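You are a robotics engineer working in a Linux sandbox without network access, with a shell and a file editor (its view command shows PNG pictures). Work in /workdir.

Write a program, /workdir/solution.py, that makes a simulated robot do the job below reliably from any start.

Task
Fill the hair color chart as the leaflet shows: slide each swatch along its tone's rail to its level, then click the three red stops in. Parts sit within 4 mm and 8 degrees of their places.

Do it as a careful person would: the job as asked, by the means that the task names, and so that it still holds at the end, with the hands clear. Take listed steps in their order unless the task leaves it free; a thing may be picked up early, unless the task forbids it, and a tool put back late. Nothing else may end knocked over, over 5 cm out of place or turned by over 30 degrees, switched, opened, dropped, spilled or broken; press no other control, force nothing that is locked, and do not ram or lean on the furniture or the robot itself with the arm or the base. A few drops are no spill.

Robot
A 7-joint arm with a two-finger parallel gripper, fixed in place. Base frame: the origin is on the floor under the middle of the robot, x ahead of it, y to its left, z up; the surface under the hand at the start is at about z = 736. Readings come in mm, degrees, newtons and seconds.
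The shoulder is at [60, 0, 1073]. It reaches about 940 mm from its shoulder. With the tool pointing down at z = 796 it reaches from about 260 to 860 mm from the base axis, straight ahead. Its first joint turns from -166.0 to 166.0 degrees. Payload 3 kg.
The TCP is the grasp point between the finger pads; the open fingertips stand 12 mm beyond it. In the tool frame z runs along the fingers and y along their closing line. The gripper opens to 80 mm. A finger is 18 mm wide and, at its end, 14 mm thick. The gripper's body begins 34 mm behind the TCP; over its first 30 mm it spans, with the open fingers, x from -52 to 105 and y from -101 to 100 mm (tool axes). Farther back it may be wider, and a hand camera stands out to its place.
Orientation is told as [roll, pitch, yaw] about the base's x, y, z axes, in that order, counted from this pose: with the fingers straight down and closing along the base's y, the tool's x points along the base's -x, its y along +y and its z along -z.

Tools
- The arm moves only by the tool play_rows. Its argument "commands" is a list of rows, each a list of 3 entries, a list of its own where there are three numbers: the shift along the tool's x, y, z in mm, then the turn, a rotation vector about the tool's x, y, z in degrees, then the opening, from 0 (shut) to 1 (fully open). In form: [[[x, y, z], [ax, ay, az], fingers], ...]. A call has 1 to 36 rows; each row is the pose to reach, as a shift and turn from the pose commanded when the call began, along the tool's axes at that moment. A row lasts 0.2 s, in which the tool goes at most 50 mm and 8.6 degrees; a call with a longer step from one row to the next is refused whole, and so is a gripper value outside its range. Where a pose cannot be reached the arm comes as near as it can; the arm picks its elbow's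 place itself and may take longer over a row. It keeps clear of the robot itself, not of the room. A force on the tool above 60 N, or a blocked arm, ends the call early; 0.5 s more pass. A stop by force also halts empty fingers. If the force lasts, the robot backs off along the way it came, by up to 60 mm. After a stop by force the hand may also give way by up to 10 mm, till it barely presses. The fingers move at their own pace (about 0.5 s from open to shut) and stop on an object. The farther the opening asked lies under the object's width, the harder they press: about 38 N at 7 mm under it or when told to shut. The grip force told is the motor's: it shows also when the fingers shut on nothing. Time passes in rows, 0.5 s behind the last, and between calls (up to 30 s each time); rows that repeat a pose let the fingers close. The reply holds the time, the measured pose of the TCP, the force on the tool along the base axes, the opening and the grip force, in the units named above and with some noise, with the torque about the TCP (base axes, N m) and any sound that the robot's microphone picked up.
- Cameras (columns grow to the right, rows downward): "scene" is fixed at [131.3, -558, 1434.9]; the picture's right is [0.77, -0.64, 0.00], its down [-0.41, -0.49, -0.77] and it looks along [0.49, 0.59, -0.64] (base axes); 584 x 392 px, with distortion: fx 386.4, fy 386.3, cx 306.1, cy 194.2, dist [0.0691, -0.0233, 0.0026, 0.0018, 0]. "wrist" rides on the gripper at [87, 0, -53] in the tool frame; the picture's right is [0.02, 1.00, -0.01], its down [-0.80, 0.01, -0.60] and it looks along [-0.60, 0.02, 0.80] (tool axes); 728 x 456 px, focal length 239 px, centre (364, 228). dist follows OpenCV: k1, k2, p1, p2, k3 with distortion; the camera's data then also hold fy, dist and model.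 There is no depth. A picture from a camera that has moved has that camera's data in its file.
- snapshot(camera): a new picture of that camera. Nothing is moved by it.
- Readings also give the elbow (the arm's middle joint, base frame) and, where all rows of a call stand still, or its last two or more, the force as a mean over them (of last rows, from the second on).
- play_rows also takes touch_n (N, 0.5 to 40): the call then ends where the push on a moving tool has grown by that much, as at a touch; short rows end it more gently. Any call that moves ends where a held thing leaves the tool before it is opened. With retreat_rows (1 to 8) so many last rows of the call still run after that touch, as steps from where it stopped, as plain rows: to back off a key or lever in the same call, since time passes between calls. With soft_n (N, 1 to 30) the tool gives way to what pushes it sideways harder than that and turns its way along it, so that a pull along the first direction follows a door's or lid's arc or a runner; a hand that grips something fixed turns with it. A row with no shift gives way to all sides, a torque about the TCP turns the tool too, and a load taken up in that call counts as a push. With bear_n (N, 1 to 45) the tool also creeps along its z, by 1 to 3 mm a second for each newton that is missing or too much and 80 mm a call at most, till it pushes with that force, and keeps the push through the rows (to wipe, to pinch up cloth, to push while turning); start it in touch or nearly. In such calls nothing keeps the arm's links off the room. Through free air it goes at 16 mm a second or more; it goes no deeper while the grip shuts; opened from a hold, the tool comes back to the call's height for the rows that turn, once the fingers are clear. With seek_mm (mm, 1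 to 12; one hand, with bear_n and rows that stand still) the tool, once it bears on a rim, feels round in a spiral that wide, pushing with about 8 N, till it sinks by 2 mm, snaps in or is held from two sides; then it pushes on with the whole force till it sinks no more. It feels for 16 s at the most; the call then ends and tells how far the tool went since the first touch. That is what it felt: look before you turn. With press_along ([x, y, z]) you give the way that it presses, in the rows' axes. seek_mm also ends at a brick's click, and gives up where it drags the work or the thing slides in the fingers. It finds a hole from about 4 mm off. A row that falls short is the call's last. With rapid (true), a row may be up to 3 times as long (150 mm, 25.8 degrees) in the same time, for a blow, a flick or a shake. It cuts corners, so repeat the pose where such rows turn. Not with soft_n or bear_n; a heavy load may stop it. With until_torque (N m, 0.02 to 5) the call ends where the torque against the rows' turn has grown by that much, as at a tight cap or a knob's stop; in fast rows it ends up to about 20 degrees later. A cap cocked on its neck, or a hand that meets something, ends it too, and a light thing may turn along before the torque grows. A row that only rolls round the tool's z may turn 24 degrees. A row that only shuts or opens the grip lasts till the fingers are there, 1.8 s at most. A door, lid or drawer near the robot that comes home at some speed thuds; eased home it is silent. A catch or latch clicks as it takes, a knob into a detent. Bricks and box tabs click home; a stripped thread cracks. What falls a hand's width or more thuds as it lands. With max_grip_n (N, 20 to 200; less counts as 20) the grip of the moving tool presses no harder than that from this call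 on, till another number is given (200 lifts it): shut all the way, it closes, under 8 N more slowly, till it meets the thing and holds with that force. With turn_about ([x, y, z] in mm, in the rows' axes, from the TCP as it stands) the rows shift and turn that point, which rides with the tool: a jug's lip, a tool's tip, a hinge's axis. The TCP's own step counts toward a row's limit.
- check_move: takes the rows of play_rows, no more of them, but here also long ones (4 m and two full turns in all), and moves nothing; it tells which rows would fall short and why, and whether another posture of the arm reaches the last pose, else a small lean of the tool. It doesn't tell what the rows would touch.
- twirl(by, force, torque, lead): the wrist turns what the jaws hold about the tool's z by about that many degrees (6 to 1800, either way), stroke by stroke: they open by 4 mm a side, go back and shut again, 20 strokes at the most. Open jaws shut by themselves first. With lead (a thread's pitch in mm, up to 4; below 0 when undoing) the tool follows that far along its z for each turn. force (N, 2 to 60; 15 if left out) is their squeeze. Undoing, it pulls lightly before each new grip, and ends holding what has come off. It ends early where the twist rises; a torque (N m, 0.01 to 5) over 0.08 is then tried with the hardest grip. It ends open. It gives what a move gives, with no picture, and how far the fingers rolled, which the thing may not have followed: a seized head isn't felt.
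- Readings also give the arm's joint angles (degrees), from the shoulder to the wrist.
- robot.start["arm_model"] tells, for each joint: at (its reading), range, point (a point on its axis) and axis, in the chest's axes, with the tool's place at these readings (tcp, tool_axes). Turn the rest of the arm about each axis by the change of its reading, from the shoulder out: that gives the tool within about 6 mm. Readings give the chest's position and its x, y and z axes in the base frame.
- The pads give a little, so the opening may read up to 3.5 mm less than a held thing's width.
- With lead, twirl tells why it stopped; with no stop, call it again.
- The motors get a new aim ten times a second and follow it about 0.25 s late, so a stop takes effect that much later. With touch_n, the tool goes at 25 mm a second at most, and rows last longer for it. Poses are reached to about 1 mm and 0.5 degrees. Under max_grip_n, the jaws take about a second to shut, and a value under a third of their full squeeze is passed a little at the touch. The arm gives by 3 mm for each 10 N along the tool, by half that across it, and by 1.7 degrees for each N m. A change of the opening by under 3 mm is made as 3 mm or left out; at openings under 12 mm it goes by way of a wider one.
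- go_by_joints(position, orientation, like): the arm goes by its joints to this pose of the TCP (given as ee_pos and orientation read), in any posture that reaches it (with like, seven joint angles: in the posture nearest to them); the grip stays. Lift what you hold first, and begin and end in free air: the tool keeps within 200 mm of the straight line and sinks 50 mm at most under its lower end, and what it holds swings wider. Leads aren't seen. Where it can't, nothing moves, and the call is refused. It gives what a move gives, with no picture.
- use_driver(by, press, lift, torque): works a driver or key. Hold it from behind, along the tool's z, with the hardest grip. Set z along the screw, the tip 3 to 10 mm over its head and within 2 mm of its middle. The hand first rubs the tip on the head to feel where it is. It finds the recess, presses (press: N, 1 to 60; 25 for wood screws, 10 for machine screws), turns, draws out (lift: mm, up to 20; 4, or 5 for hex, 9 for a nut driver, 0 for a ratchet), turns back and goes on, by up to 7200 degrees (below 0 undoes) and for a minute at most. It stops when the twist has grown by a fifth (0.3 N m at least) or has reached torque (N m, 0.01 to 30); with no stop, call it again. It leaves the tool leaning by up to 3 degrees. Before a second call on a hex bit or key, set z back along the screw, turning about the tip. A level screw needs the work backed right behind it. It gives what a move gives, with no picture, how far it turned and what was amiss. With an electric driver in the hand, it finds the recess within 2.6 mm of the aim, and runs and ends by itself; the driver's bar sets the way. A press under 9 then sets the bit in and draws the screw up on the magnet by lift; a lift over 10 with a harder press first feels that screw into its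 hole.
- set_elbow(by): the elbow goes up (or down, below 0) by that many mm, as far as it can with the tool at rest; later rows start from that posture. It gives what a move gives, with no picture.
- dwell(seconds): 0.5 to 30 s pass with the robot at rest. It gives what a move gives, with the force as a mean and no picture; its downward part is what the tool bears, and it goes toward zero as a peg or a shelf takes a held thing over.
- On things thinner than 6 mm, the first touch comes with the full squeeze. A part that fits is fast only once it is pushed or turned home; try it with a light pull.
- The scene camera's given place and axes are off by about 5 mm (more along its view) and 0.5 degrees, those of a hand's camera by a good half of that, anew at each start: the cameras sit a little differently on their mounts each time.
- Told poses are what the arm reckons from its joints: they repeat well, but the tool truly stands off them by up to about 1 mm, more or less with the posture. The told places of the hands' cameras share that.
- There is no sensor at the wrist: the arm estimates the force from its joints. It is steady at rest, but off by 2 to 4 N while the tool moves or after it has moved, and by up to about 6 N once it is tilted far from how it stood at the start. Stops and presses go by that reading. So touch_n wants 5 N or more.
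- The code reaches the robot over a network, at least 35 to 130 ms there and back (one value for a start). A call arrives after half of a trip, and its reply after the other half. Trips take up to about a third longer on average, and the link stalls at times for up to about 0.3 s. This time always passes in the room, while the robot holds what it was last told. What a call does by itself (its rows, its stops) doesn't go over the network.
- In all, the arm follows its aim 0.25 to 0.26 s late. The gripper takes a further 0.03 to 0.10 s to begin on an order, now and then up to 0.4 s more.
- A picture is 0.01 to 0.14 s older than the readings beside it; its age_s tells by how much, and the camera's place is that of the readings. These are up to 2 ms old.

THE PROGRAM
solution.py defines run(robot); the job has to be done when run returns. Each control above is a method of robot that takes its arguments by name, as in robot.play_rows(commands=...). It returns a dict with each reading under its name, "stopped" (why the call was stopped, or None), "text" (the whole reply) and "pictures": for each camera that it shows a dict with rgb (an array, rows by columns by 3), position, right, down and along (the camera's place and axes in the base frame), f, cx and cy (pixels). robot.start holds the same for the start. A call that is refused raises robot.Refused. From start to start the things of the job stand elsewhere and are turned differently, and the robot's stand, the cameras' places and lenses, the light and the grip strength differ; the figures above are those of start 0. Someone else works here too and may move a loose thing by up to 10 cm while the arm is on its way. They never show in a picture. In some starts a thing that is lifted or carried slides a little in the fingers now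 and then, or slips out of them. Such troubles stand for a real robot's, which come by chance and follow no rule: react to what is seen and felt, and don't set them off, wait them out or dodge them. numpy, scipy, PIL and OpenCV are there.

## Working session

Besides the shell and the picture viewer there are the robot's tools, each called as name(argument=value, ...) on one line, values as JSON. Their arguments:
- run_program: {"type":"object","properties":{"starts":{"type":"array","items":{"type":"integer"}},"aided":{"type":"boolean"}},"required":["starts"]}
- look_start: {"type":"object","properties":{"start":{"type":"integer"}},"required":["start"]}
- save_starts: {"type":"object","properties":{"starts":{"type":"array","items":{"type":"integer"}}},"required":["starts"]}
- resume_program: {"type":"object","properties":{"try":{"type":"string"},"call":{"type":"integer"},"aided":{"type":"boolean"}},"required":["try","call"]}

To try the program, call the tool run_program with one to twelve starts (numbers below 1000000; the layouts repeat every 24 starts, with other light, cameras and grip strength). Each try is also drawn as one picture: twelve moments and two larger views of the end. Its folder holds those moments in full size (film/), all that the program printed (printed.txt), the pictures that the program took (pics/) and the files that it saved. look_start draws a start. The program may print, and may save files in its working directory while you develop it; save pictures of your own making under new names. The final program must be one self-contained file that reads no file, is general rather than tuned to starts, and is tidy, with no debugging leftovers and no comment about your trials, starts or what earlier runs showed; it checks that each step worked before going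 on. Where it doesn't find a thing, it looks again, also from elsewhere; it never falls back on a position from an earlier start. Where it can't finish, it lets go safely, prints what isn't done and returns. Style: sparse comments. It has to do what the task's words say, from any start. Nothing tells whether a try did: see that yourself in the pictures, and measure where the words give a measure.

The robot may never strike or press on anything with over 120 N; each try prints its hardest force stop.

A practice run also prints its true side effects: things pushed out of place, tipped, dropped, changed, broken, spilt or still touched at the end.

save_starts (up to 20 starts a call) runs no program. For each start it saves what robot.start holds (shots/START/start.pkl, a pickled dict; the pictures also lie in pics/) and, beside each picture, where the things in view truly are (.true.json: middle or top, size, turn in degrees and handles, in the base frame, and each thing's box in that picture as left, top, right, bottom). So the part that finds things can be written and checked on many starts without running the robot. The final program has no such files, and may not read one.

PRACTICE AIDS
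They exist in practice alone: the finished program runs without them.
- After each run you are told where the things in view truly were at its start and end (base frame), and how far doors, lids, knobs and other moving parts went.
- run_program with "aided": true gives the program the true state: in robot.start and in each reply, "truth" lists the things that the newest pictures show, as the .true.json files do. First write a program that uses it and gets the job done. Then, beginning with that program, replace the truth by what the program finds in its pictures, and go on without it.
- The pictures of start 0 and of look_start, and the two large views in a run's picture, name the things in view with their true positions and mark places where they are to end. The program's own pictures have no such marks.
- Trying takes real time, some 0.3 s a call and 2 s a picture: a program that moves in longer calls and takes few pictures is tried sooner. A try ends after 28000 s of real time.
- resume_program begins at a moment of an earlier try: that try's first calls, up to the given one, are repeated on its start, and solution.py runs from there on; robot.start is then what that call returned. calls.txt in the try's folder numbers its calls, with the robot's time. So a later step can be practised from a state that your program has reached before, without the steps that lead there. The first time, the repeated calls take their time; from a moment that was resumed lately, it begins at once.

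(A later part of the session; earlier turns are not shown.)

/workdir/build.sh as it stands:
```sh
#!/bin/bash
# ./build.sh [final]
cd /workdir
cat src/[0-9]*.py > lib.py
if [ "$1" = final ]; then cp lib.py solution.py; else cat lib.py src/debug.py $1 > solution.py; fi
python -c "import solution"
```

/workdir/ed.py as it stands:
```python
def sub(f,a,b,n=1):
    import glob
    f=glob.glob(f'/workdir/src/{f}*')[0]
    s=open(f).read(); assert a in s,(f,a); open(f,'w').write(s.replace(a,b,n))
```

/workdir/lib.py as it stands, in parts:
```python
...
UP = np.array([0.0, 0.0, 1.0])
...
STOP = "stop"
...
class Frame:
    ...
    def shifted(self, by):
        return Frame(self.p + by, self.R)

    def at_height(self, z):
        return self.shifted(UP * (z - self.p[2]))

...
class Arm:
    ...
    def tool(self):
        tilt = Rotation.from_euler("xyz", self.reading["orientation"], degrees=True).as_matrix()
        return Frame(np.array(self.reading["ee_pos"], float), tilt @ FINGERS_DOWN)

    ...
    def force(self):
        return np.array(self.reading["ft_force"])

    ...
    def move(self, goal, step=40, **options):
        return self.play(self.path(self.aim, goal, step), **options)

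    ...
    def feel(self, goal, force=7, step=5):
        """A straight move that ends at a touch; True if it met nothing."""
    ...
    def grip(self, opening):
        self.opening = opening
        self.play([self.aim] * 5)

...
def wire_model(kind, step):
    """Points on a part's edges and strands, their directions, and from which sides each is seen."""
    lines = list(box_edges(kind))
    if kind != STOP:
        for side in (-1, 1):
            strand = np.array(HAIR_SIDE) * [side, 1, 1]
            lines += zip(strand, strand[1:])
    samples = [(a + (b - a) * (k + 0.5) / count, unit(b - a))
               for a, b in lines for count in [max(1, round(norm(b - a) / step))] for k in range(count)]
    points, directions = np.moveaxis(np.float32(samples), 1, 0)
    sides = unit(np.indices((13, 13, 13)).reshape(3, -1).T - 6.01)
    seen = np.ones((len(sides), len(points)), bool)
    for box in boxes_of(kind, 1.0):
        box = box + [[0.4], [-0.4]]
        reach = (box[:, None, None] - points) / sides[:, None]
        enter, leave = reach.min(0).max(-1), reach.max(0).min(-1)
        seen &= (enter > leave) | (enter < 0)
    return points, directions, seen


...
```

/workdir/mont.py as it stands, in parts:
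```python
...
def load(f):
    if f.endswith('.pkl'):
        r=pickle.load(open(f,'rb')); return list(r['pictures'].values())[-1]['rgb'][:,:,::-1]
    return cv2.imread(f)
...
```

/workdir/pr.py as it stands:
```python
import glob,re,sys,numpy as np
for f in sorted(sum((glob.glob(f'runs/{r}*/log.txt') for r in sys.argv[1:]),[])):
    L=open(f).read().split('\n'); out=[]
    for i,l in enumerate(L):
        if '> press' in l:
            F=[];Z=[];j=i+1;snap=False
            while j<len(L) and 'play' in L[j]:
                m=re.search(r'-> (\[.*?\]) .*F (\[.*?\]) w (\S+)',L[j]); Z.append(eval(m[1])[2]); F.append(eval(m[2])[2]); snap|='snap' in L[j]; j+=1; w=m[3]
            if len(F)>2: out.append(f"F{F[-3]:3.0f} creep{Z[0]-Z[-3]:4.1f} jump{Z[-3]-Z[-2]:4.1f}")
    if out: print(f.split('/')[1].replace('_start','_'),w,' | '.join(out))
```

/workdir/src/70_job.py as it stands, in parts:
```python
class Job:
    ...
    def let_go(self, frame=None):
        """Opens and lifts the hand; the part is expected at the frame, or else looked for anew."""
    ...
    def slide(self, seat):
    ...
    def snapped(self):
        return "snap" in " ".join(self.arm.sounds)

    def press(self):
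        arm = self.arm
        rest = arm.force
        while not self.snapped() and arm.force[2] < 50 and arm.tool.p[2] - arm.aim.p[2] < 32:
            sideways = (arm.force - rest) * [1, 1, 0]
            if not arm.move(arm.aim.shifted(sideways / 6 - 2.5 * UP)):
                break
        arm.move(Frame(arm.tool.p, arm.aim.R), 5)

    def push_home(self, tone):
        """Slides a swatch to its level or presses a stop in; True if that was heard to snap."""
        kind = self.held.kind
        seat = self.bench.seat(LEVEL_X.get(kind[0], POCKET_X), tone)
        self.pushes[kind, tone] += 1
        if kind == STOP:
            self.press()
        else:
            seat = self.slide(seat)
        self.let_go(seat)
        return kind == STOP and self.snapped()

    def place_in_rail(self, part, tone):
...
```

```bash
cd /workdir; python pr.py 025; grep -A20 -m1 '> push_home' runs/025_start222/log.txt | cut -c1-150;  grep -A20 -m1 '> push_home' runs/025_start323/log.txt | cut -c1-150; grep -A20 '> push_home' runs/025_start235/log.txt | tail -21| cut -c1-150
```

```text
025_19 0.0 F 37 creep 0.3 jump 1.2 | F 39 creep 0.4 jump 0.9 | F 27 creep 0.2 jump 0.9
025_222 0.0 F 36 creep 0.3 jump 0.8 | F 41 creep 0.4 jump 1.0 | F 36 creep 0.3 jump 1.1
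025_235 0.0 F 37 creep 0.4 jump 0.9 | F 36 creep 0.4 jump 0.9 | F 35 creep 0.3 jump 1.2
025_323 0.0 F 37 creep 0.3 jump 0.9 | F 36 creep 0.4 jump 0.7 | F 34 creep 0.3 jump 0.9
  61 > push_home N
  62    play 5 [0. 0. 0.]  -> [741.8, 1.9, 767.2] [0.2, 0.0, 104.3] F [-0.6, 0.0, 1.6] w 21.8   t 102.8 q [-28, 55, 33, 91, -38, 46, -83]
  63    play 2 [  0.   0. -20.]  -> [741.6, 2.1, 786.6] [0.2, 0.0, 104.3] F [-0.4, 0.4, 0.4] w 21.8   t 103.9 q [-28, 53, 34, 92, -37, 47, -83]
  64    play 5 [0. 0. 0.]  -> [741.1, 2.4, 787.2] [0.1, 0.0, 104.3] F [-0.4, 0.3, 0.8] w 0.0   t 105.7 q [-28, 52, 34, 92, -37, 47, -83]
  65    play 10 [-0. -0. 20.] 6 -> [741.6, 1.8, 781.9] [0.1, 0.0, 104.3] F [0.2, 0.2, 0.8] w 0.0  stopped in row 6: the force on the tool changed by a
  65 > press
  66    play 1 [-0.  -0.   2.5]  -> [741.9, 1.8, 781.8] [0.0, 0.1, 104.4] F [-0.5, 0.3, 4.2] w 0.0   t 108.3 q [-28, 53, 33, 92, -37, 46, -83]
  67    play 1 [-0.   0.1  2.5]  -> [741.9, 1.8, 781.8] [-0.1, 0.1, 104.4] F [-1.0, 0.4, 9.5] w 0.0   t 109.3 q [-28, 53, 33, 92, -37, 46, -83]
  68    play 1 [-0.1  0.2  2.5]  -> [741.9, 1.8, 781.7] [-0.1, 0.1, 104.4] F [-2.8, 0.3, 13.6] w 0.0   t 110.1 q [-28, 53, 33, 92, -37, 46, -83]
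  69    play 1 [-0.1  0.5  2.5]  -> [742.0, 1.8, 781.7] [-0.1, 0.1, 104.5] F [-5.6, 0.1, 19.5] w 0.0   t 111.0 q [-28, 53, 33, 92, -37, 46, -83]
  70    play 1 [-0.2  0.9  2.5]  -> [741.9, 1.8, 781.7] [-0.3, 0.2, 104.4] F [-4.3, -1.2, 22.7] w 0.0   t 111.8 q [-28, 53, 33, 92, -38, 46, -83]
  71    play 1 [0.  0.8 2.5]  -> [741.9, 1.8, 781.6] [-0.4, 0.2, 104.5] F [-4.2, 0.4, 27.8] w 0.0   t 112.7 q [-28, 53, 33, 92, -38, 46, -83]
  72    play 1 [-0.2  0.7  2.5]  -> [741.8, 1.8, 781.6] [-0.6, 0.2, 104.4] F [-2.8, 0.6, 30.9] w 0.0   t 113.5 q [-28, 53, 33, 92, -38, 45, -83]
  73    play 1 [-0.2  0.5  2.5]  -> [741.8, 1.9, 781.5] [-0.6, 0.3, 104.4] F [-5.1, -1.0, 36.5] w 0.0   t 114.3 q [-28, 53, 33, 92, -38, 45, -83]
  74    play 1 [-0.   0.9  2.5]  -> [741.7, 1.8, 780.7] [-0.7, 0.3, 104.5] F [-3.8, 0.9, 36.8] w 0.0 snap  t 115.2 q [-28, 53, 33, 93, -38, 45, -83]
  75    play 5 [  0.9  -4.4 -21.3]  -> [741.8, 1.6, 780.9] [0.1, 0.0, 104.3] F [-0.1, 0.2, 1.2] w 0.0   t 116.8 q [-28, 53, 33, 92, -37, 46, -83]
  75 > let_go F[741.5   2.2 768.5]y-76
  76    play 5 [0. 0. 0.]  -> [741.8, 1.6, 780.9] [0.1, 0.0, 104.3] F [0.0, 0.5, 0.4] w 21.1   t 118.7 q [-28, 53, 33, 92, -37, 46, -83]
  77    play 2 [  0.   0. -30.]  -> [741.3, 2.2, 809.9] [0.1, 0.0, 104.3] F [0.0, 0.2, -0.1] w 21.1   t 119.7 q [-29, 50, 34, 93, -36, 48, -84]
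  77 < push_home True
  77 < advance True
  61 > push_home N
  62    play 5 [0. 0. 0.]  -> [512.3, 69.8, 768.0] [0.2, 0.2, 3.2] F [0.3, 1.3, -0.1] w 21.8   t 102.3 q [27, 25, -14, 142, 23, 15, -12]
  63    play 2 [  0.   0. -20.]  -> [512.2, 70.0, 788.3] [0.2, 0.2, 3.3] F [-0.1, 0.6, 0.3] w 21.8   t 103.3 q [29, 21, -16, 143, 20, 17, -10]
  64    play 5 [0. 0. 0.]  -> [512.3, 70.0, 788.1] [0.2, 0.2, 3.3] F [-0.2, 0.6, 0.2] w 0.0   t 105.2 q [29, 21, -16, 143, 20, 18, -10]
  65    play 10 [-0. -0. 20.] 6 -> [513.0, 70.1, 782.3] [0.2, 0.2, 3.3] F [1.2, 0.8, 0.7] w 0.0  stopped in row 5: the force on the tool changed by as
  65 > press
  66    play 1 [-0.  -0.   2.5]  -> [513.1, 70.1, 782.2] [0.2, 0.2, 3.2] F [-1.2, 0.3, 8.4] w 0.0   t 107.7 q [28, 22, -16, 143, 21, 17, -10]
  67    play 1 [ 0.4 -0.1  2.5]  -> [513.2, 70.0, 782.1] [0.2, 0.2, 3.2] F [-2.7, -0.2, 13.8] w 0.0   t 108.5 q [28, 22, -16, 143, 21, 17, -10]
  68    play 1 [ 0.7 -0.1  2.5]  -> [513.1, 69.9, 782.1] [0.2, 0.0, 3.3] F [-1.5, 0.9, 17.8] w 0.0   t 109.3 q [28, 22, -15, 143, 21, 17, -10]
  69    play 1 [0.4 0.  2.5]  -> [513.2, 69.9, 782.0] [0.3, 0.0, 3.3] F [-3.6, 0.3, 25.5] w 0.0   t 110.2 q [28, 22, -15, 143, 21, 16, -10]
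  70    play 1 [ 0.8 -0.   2.5]  -> [513.1, 70.0, 782.0] [0.2, -0.1, 3.2] F [-3.4, -0.6, 30.5] w 0.0   t 111.0 q [28, 22, -15, 143, 22, 16, -10]
  71    play 1 [ 0.8 -0.2  2.5]  -> [512.9, 70.0, 781.9] [0.3, -0.4, 3.2] F [-2.7, -0.3, 37.3] w 0.0   t 111.8 q [28, 22, -15, 143, 22, 16, -10]
  72    play 1 [ 0.7 -0.1  2.5]  -> [512.4, 70.1, 781.0] [0.3, -0.3, 3.2] F [-5.1, -0.5, 40.3] w 0.0 snap  t 112.6 q [28, 22, -15, 143, 22, 16, -10]
  73    play 4 [ -3.9   0.7 -16.2]  -> [512.5, 70.3, 781.2] [0.2, 0.2, 3.3] F [0.1, 0.9, 1.0] w 0.0   t 114.1 q [28, 22, -15, 143, 21, 17, -10]
  73 > let_go F[512.6  70.1 768.3]y-177
  74    play 5 [0. 0. 0.]  -> [512.4, 70.3, 781.2] [0.0, -0.2, 3.3] F [0.5, 0.4, 0.2] w 21.1   t 115.9 q [28, 22, -15, 143, 21, 16, -10]
  75    play 2 [  0.   0. -30.]  -> [512.3, 70.4, 810.9] [0.0, -0.3, 3.3] F [-0.4, 0.1, 0.3] w 21.1   t 116.9 q [31, 17, -19, 145, 17, 20, -6]
  75 < push_home True
  75 < advance True
  75 > fit stop C
  75 > find stop C
 138 > push_home V
 139    play 5 [0. 0. 0.]  -> [611.5, -45.2, 775.5] [0.1, 0.2, 97.5] F [-2.2, 1.1, -0.5] w 22.0   t 198.2 q [-14, 32, 8, 125, -10, 24, -95]
 140    play 2 [  0.   0. -20.]  -> [610.8, -44.7, 794.8] [0.1, 0.2, 97.5] F [-0.3, 1.0, -1.1] w 22.0   t 199.1 q [-14, 29, 9, 126, -10, 26, -95]
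 141    play 5 [0. 0. 0.]  -> [611.0, -44.8, 795.8] [0.1, 0.2, 97.5] F [-1.0, 1.9, -1.0] w 0.0   t 200.9 q [-14, 29, 9, 126, -10, 26, -95]
 142    play 10 [-0. -0. 20.] 6 -> [611.3, -44.9, 792.0] [0.1, 0.2, 97.5] F [-2.5, 1.9, 0.0] w 0.0  stopped in row 4: the force on the tool changed by
 142 > press
 143    play 1 [-0.  -0.   2.5]  -> [611.4, -44.9, 791.9] [0.0, 0.2, 97.6] F [-4.7, 1.8, 6.1] w 0.0   t 203.0 q [-14, 29, 9, 125, -10, 26, -95]
 144    play 1 [-0.   0.4  2.5]  -> [611.5, -44.9, 791.8] [0.0, 0.2, 97.6] F [-6.9, 2.1, 10.8] w 0.0   t 203.7 q [-14, 29, 9, 125, -10, 26, -95]
 145    play 1 [-0.1  0.7  2.5]  -> [611.5, -44.9, 791.8] [-0.1, 0.2, 97.7] F [-6.7, 3.0, 15.1] w 0.0   t 204.5 q [-14, 29, 9, 125, -10, 26, -95]
 146    play 1 [-0.3  0.7  2.5]  -> [611.4, -44.9, 791.7] [-0.2, 0.2, 97.6] F [-7.7, 1.7, 20.8] w 0.0   t 205.2 q [-14, 29, 9, 125, -10, 26, -95]
 147    play 1 [-0.1  0.9  2.5]  -> [611.4, -44.9, 791.7] [-0.3, 0.2, 97.7] F [-7.6, 2.7, 25.0] w 0.0   t 206.0 q [-14, 29, 9, 126, -10, 25, -95]
 148    play 1 [-0.2  0.8  2.5]  -> [611.3, -44.8, 791.6] [-0.6, 0.3, 97.7] F [-7.1, 2.7, 30.7] w 0.0   t 206.8 q [-14, 29, 8, 126, -10, 25, -95]
 149    play 1 [-0.2  0.7  2.5]  -> [611.3, -44.9, 791.6] [-0.6, 0.3, 97.7] F [-8.4, 2.5, 35.0] w 0.0   t 207.5 q [-14, 29, 8, 126, -10, 25, -95]
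 150    play 1 [-0.2  1.   2.5]  -> [610.7, -44.7, 790.4] [-0.8, 0.3, 97.7] F [-6.8, 3.2, 39.9] w 0.0 snap  t 208.3 q [-14, 30, 8, 126, -10, 25, -95]
 151    play 4 [  0.6  -4.4 -18.4]  -> [610.7, -44.7, 790.5] [0.1, 0.1, 97.5] F [-2.7, 1.7, 3.9] w 0.0   t 209.6 q [-14, 30, 9, 125, -10, 26, -95]
 151 > let_go F[610.9 -45.3 777.8]y-82
 152    play 5 [0. 0. 0.]  -> [610.4, -44.6, 790.2] [0.1, 0.1, 97.5] F [-1.8, 2.8, -0.5] w 21.0   t 211.4 q [-14, 29, 9, 125, -10, 26, -95]
 153    play 2 [  0.   0. -30.]  -> [610.1, -45.1, 820.5] [0.1, 0.1, 97.6] F [-0.7, 2.6, -2.2] w 21.0   t 212.3 q [-15, 25, 10, 126, -9, 29, -96]
 153 < push_home True
 153 < advance True
 153 > withdraw
```

```bash
cd /workdir && cat pk.py | head -30; python - <<'E'
import glob,re,numpy as np,pickle
acc=[];rej=[]
for f in sorted(sum((glob.glob(f'runs/{r}*/log.txt') for r in '018 020 021 022 024 025'.split()),[])):
    st=pickle.load(open(f.replace('log.txt','state.pkl'),'rb')); s=st['scale']; home=st['board'][0][2]+26*s-18*s+3+12
    L=open(f).read().split('\n'); kind=None; inp=False; zs=[]
    for l in L:
        if '> fit ' in l: kind=l.split()[3]
        if '> lower_into_pocket' in l: inp=True; zs=[]
        if inp and kind=='stop':
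            m=re.search(r'\] 6 -> (\[.*?\])',l)
            if m: zs.append(round(eval(m[1])[2]-home,1))
            if '> push_home' in l or '! lower' in l:
                inp=False
                if '> push_home' in l: acc.append(zs[-1])
                if len(zs)>1: print(f.split('/')[1],[float(z) for z in zs])
        elif '> push_home' in l or '! lower' in l: inp=False
print(np.sort(acc))
for f in sorted(glob.glob('runs/025*/log.txt')):
    st=pickle.load(open(f.replace('log.txt','state.pkl'),'rb')); s=st['scale']; top=st['board'][0][2]+26*s+12
    L=open(f).read().split('\n')
    print(f,[round(float(eval(re.search(r'-> (\[.*?\])',L[i-1])[1])[2]-top),1) for i,l in enumerate(L) if '> press' in l])
E
```

```text
import re,sys,glob,numpy as np
def parse(l):
    m=re.match(r'\s*(\d+)\s+play (\d+) \[(.*?)\] (\S*) -> (\[.*?\]) (\[.*?\]) F (\[.*?\]) w (\S+) (\S*)',l)
    return m and dict(c=int(m[1]),d=np.array(m[3].split(),float),touch=m[4],p=np.array(eval(m[5])),o=eval(m[6]),F=eval(m[7]),heard=m[9])
for d in sorted(glob.glob(f'runs/{sys.argv[1]}_*')):
    L=open(d+'/log.txt').read().split('\n'); out=[]
    import pickle; st=pickle.load(open(d+'/state.pkl','rb')); sc=st['scale']; bz=st['board'][0][2]
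    for i,l in enumerate(L):
        if '> take' in l: kind=l.split('<')[1].split()[0]
        if '> lower_into_pocket' in l:
            seq=[];home=None;prev=None
            for m in L[i+1:]:
                if '> push_home' in m or '! lower' in m: break
                r=parse(m)
                if r and r['touch']=='8': home=bz+26*sc+12+(-18*sc+3 if kind=='stop' else -13.5*sc+2.5)
                if r and r['touch']=='6': seq.append(f"{r['p'][2]-home:.1f}")
            if seq: out.append((f"{l[:4].strip()}:{kind if kind!='stop' else 's'+l[-1]}=" if len(seq)>1 else '')+'/'.join(seq))
    print(d[5:],' '.join(out))
018_start0 [2.8, 1.2]
018_start0 [3.5, 1.7]
018_start10 [3.8, -0.2]
018_start19 [3.8, 3.7]
018_start4 [5.4, 1.0]
018_start5 [3.5, 1.8]
018_start7 [6.3, 6.1]
018_start8 [4.9, 2.5]
020_start107 [9.1, 8.9, 4.5, 9.8, 4.3, 9.4]
020_start107 [5.2, 4.9, 0.6]
020_start118 [3.2, 3.2, 3.2, 4.9, 6.4, 5.7]
021_start107 [5.7, 5.6, 5.7, 5.7, 6.4, 6.2, 6.2, 1.1]
021_start123 [4.8, 4.7, 1.7]
021_start129 [4.4, 4.4, 1.8]
021_start139 [4.3, 4.3, 1.2]
021_start139 [3.7, 1.0]
021_start141 [4.1, 4.1, 5.9, 6.8, 3.8, 3.8, 7.1, 3.8, 3.8, 7.6]
022_start216 [3.9, 1.7]
022_start231 [3.2, 0.8]
022_start236 [4.1, 0.0]
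022_start236 [4.7, 4.5, 4.7, 0.4]
024_start323 [8.6, 8.6, 8.6, 4.6, 8.9, 8.9, 8.7, 4.2, 7.6, 4.2]
025_start19 [3.9, 1.5]
025_start19 [3.7, 1.7]
025_start323 [5.6, 1.3]
[-0.8 -0.5 -0.3 -0.3 -0.3 -0.2 -0.2 -0.1  0.   0.1  0.2  0.2  0.2  0.3
  0.4  0.4  0.4  0.5  0.6  0.6  0.7  0.7  0.7  0.8  0.8  0.8  0.8  0.8
  0.8  0.8  0.8  0.9  0.9  0.9  0.9  0.9  0.9  0.9  0.9  1.   1.   1.
  1.1  1.1  1.1  1.1  1.1  1.1  1.2  1.2  1.2  1.2  1.2  1.2  1.2  1.2
  1.2  1.2  1.2  1.3  1.3  1.3  1.4  1.4  1.4  1.4  1.4  1.4  1.4  1.4
  1.4  1.4  1.5  1.5  1.5  1.5  1.5  1.5  1.5  1.5  1.5  1.5  1.5  1.6
  1.6  1.6  1.6  1.6  1.6  1.7  1.7  1.7  1.7  1.7  1.7  1.7  1.7  1.7
  1.7  1.7  1.7  1.7  1.7  1.8  1.8  1.8  1.8  1.8  1.9  1.9  2.   2.
  2.   2.1  2.1  2.5  2.5  2.7  2.7  3.6]
runs/025_start19/log.txt [1.6, 1.5, 1.6]
runs/025_start222/log.txt [1.4, 1.5, 1.5]
runs/025_start235/log.txt [2.0, 2.1, 2.2]
runs/025_start323/log.txt [2.0, 2.1, 2.1]
```

```bash
cd /workdir && python - <<'E'
from ed import sub
sub('70','''    def press(self):
        arm = self.arm
        rest = arm.force
        while not self.snapped() and arm.force[2] < 50 and arm.tool.p[2] - arm.aim.p[2] < 32:
            sideways = (arm.force - rest) * [1, 1, 0]
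            if not arm.move(arm.aim.shifted(sideways / 6 - 2.5 * UP)):
                break
        arm.move(Frame(arm.tool.p, arm.aim.R), 5)
''','''    def press(self, seat):
        """Presses on a stop's top with the shut fingertips, since gripping pads could slip with a jolt."""
        arm = self.arm
        above = arm.aim
        arm.grip(0)
        bearing = not arm.feel(above.at_height(seat.p[2] + 7), 6, 2)
        rest = arm.force
        while bearing and not self.snapped() and arm.force[2] < 50 and arm.aim.p[2] > seat.p[2] - 20:
            sideways = (arm.force - rest) * [1, 1, 0]
            bearing = arm.move(arm.aim.shifted(sideways / 6 - 2.5 * UP))
        arm.move(Frame(arm.tool.p, arm.aim.R), 5)
        arm.move(above, 15)
        arm.opening = 80
''')
sub('70','''        if kind == STOP:
            self.press()
        else:
            seat = self.slide(seat)
        self.let_go(seat)
        return kind == STOP and self.snapped()
''','''        if kind != STOP:
            self.let_go(self.slide(seat))
            return False
        self.let_go(seat)
        if not self.snapped():
            self.press(seat)
        return self.snapped()
''')
E
cat > src/presstest.py <<'E'

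_init3 = Job.__init__
def _init4(self, robot):
    _init3(self, robot); self.to_do = self.to_do[12:]
Job.__init__ = _init4
E
./build.sh; sed -n '/def snapped/,/def place_in_rail/p' src/70_job.py; grep -h -o -E " w [0-9.]+ [a-z][a-z ,]*" runs/02[0-5]*/log.txt | sed 's/ w [0-9.]* //' | sort | uniq -c
```

```text
    def snapped(self):
        return "snap" in " ".join(self.arm.sounds)

    def press(self, seat):
        """Presses on a stop's top with the shut fingertips, since gripping pads could slip with a jolt."""
        arm = self.arm
        above = arm.aim
        arm.grip(0)
        bearing = not arm.feel(above.at_height(seat.p[2] + 7), 6, 2)
        rest = arm.force
        while bearing and not self.snapped() and arm.force[2] < 50 and arm.aim.p[2] > seat.p[2] - 20:
            sideways = (arm.force - rest) * [1, 1, 0]
            bearing = arm.move(arm.aim.shifted(sideways / 6 - 2.5 * UP))
        arm.move(Frame(arm.tool.p, arm.aim.R), 5)
        arm.move(above, 15)
        arm.opening = 80

    def push_home(self, tone):
        """Slides a swatch to its level or presses a stop in; True if that was heard to snap."""
        kind = self.held.kind
        seat = self.bench.seat(LEVEL_X.get(kind[0], POCKET_X), tone)
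        self.pushes[kind, tone] += 1
        if kind != STOP:
            self.let_go(self.slide(seat))
            return False
        self.let_go(seat)
        if not self.snapped():
            self.press(seat)
        return self.snapped()

    def place_in_rail(self, part, tone):
     85 snap  t 
     17 snap stopped in row 
```

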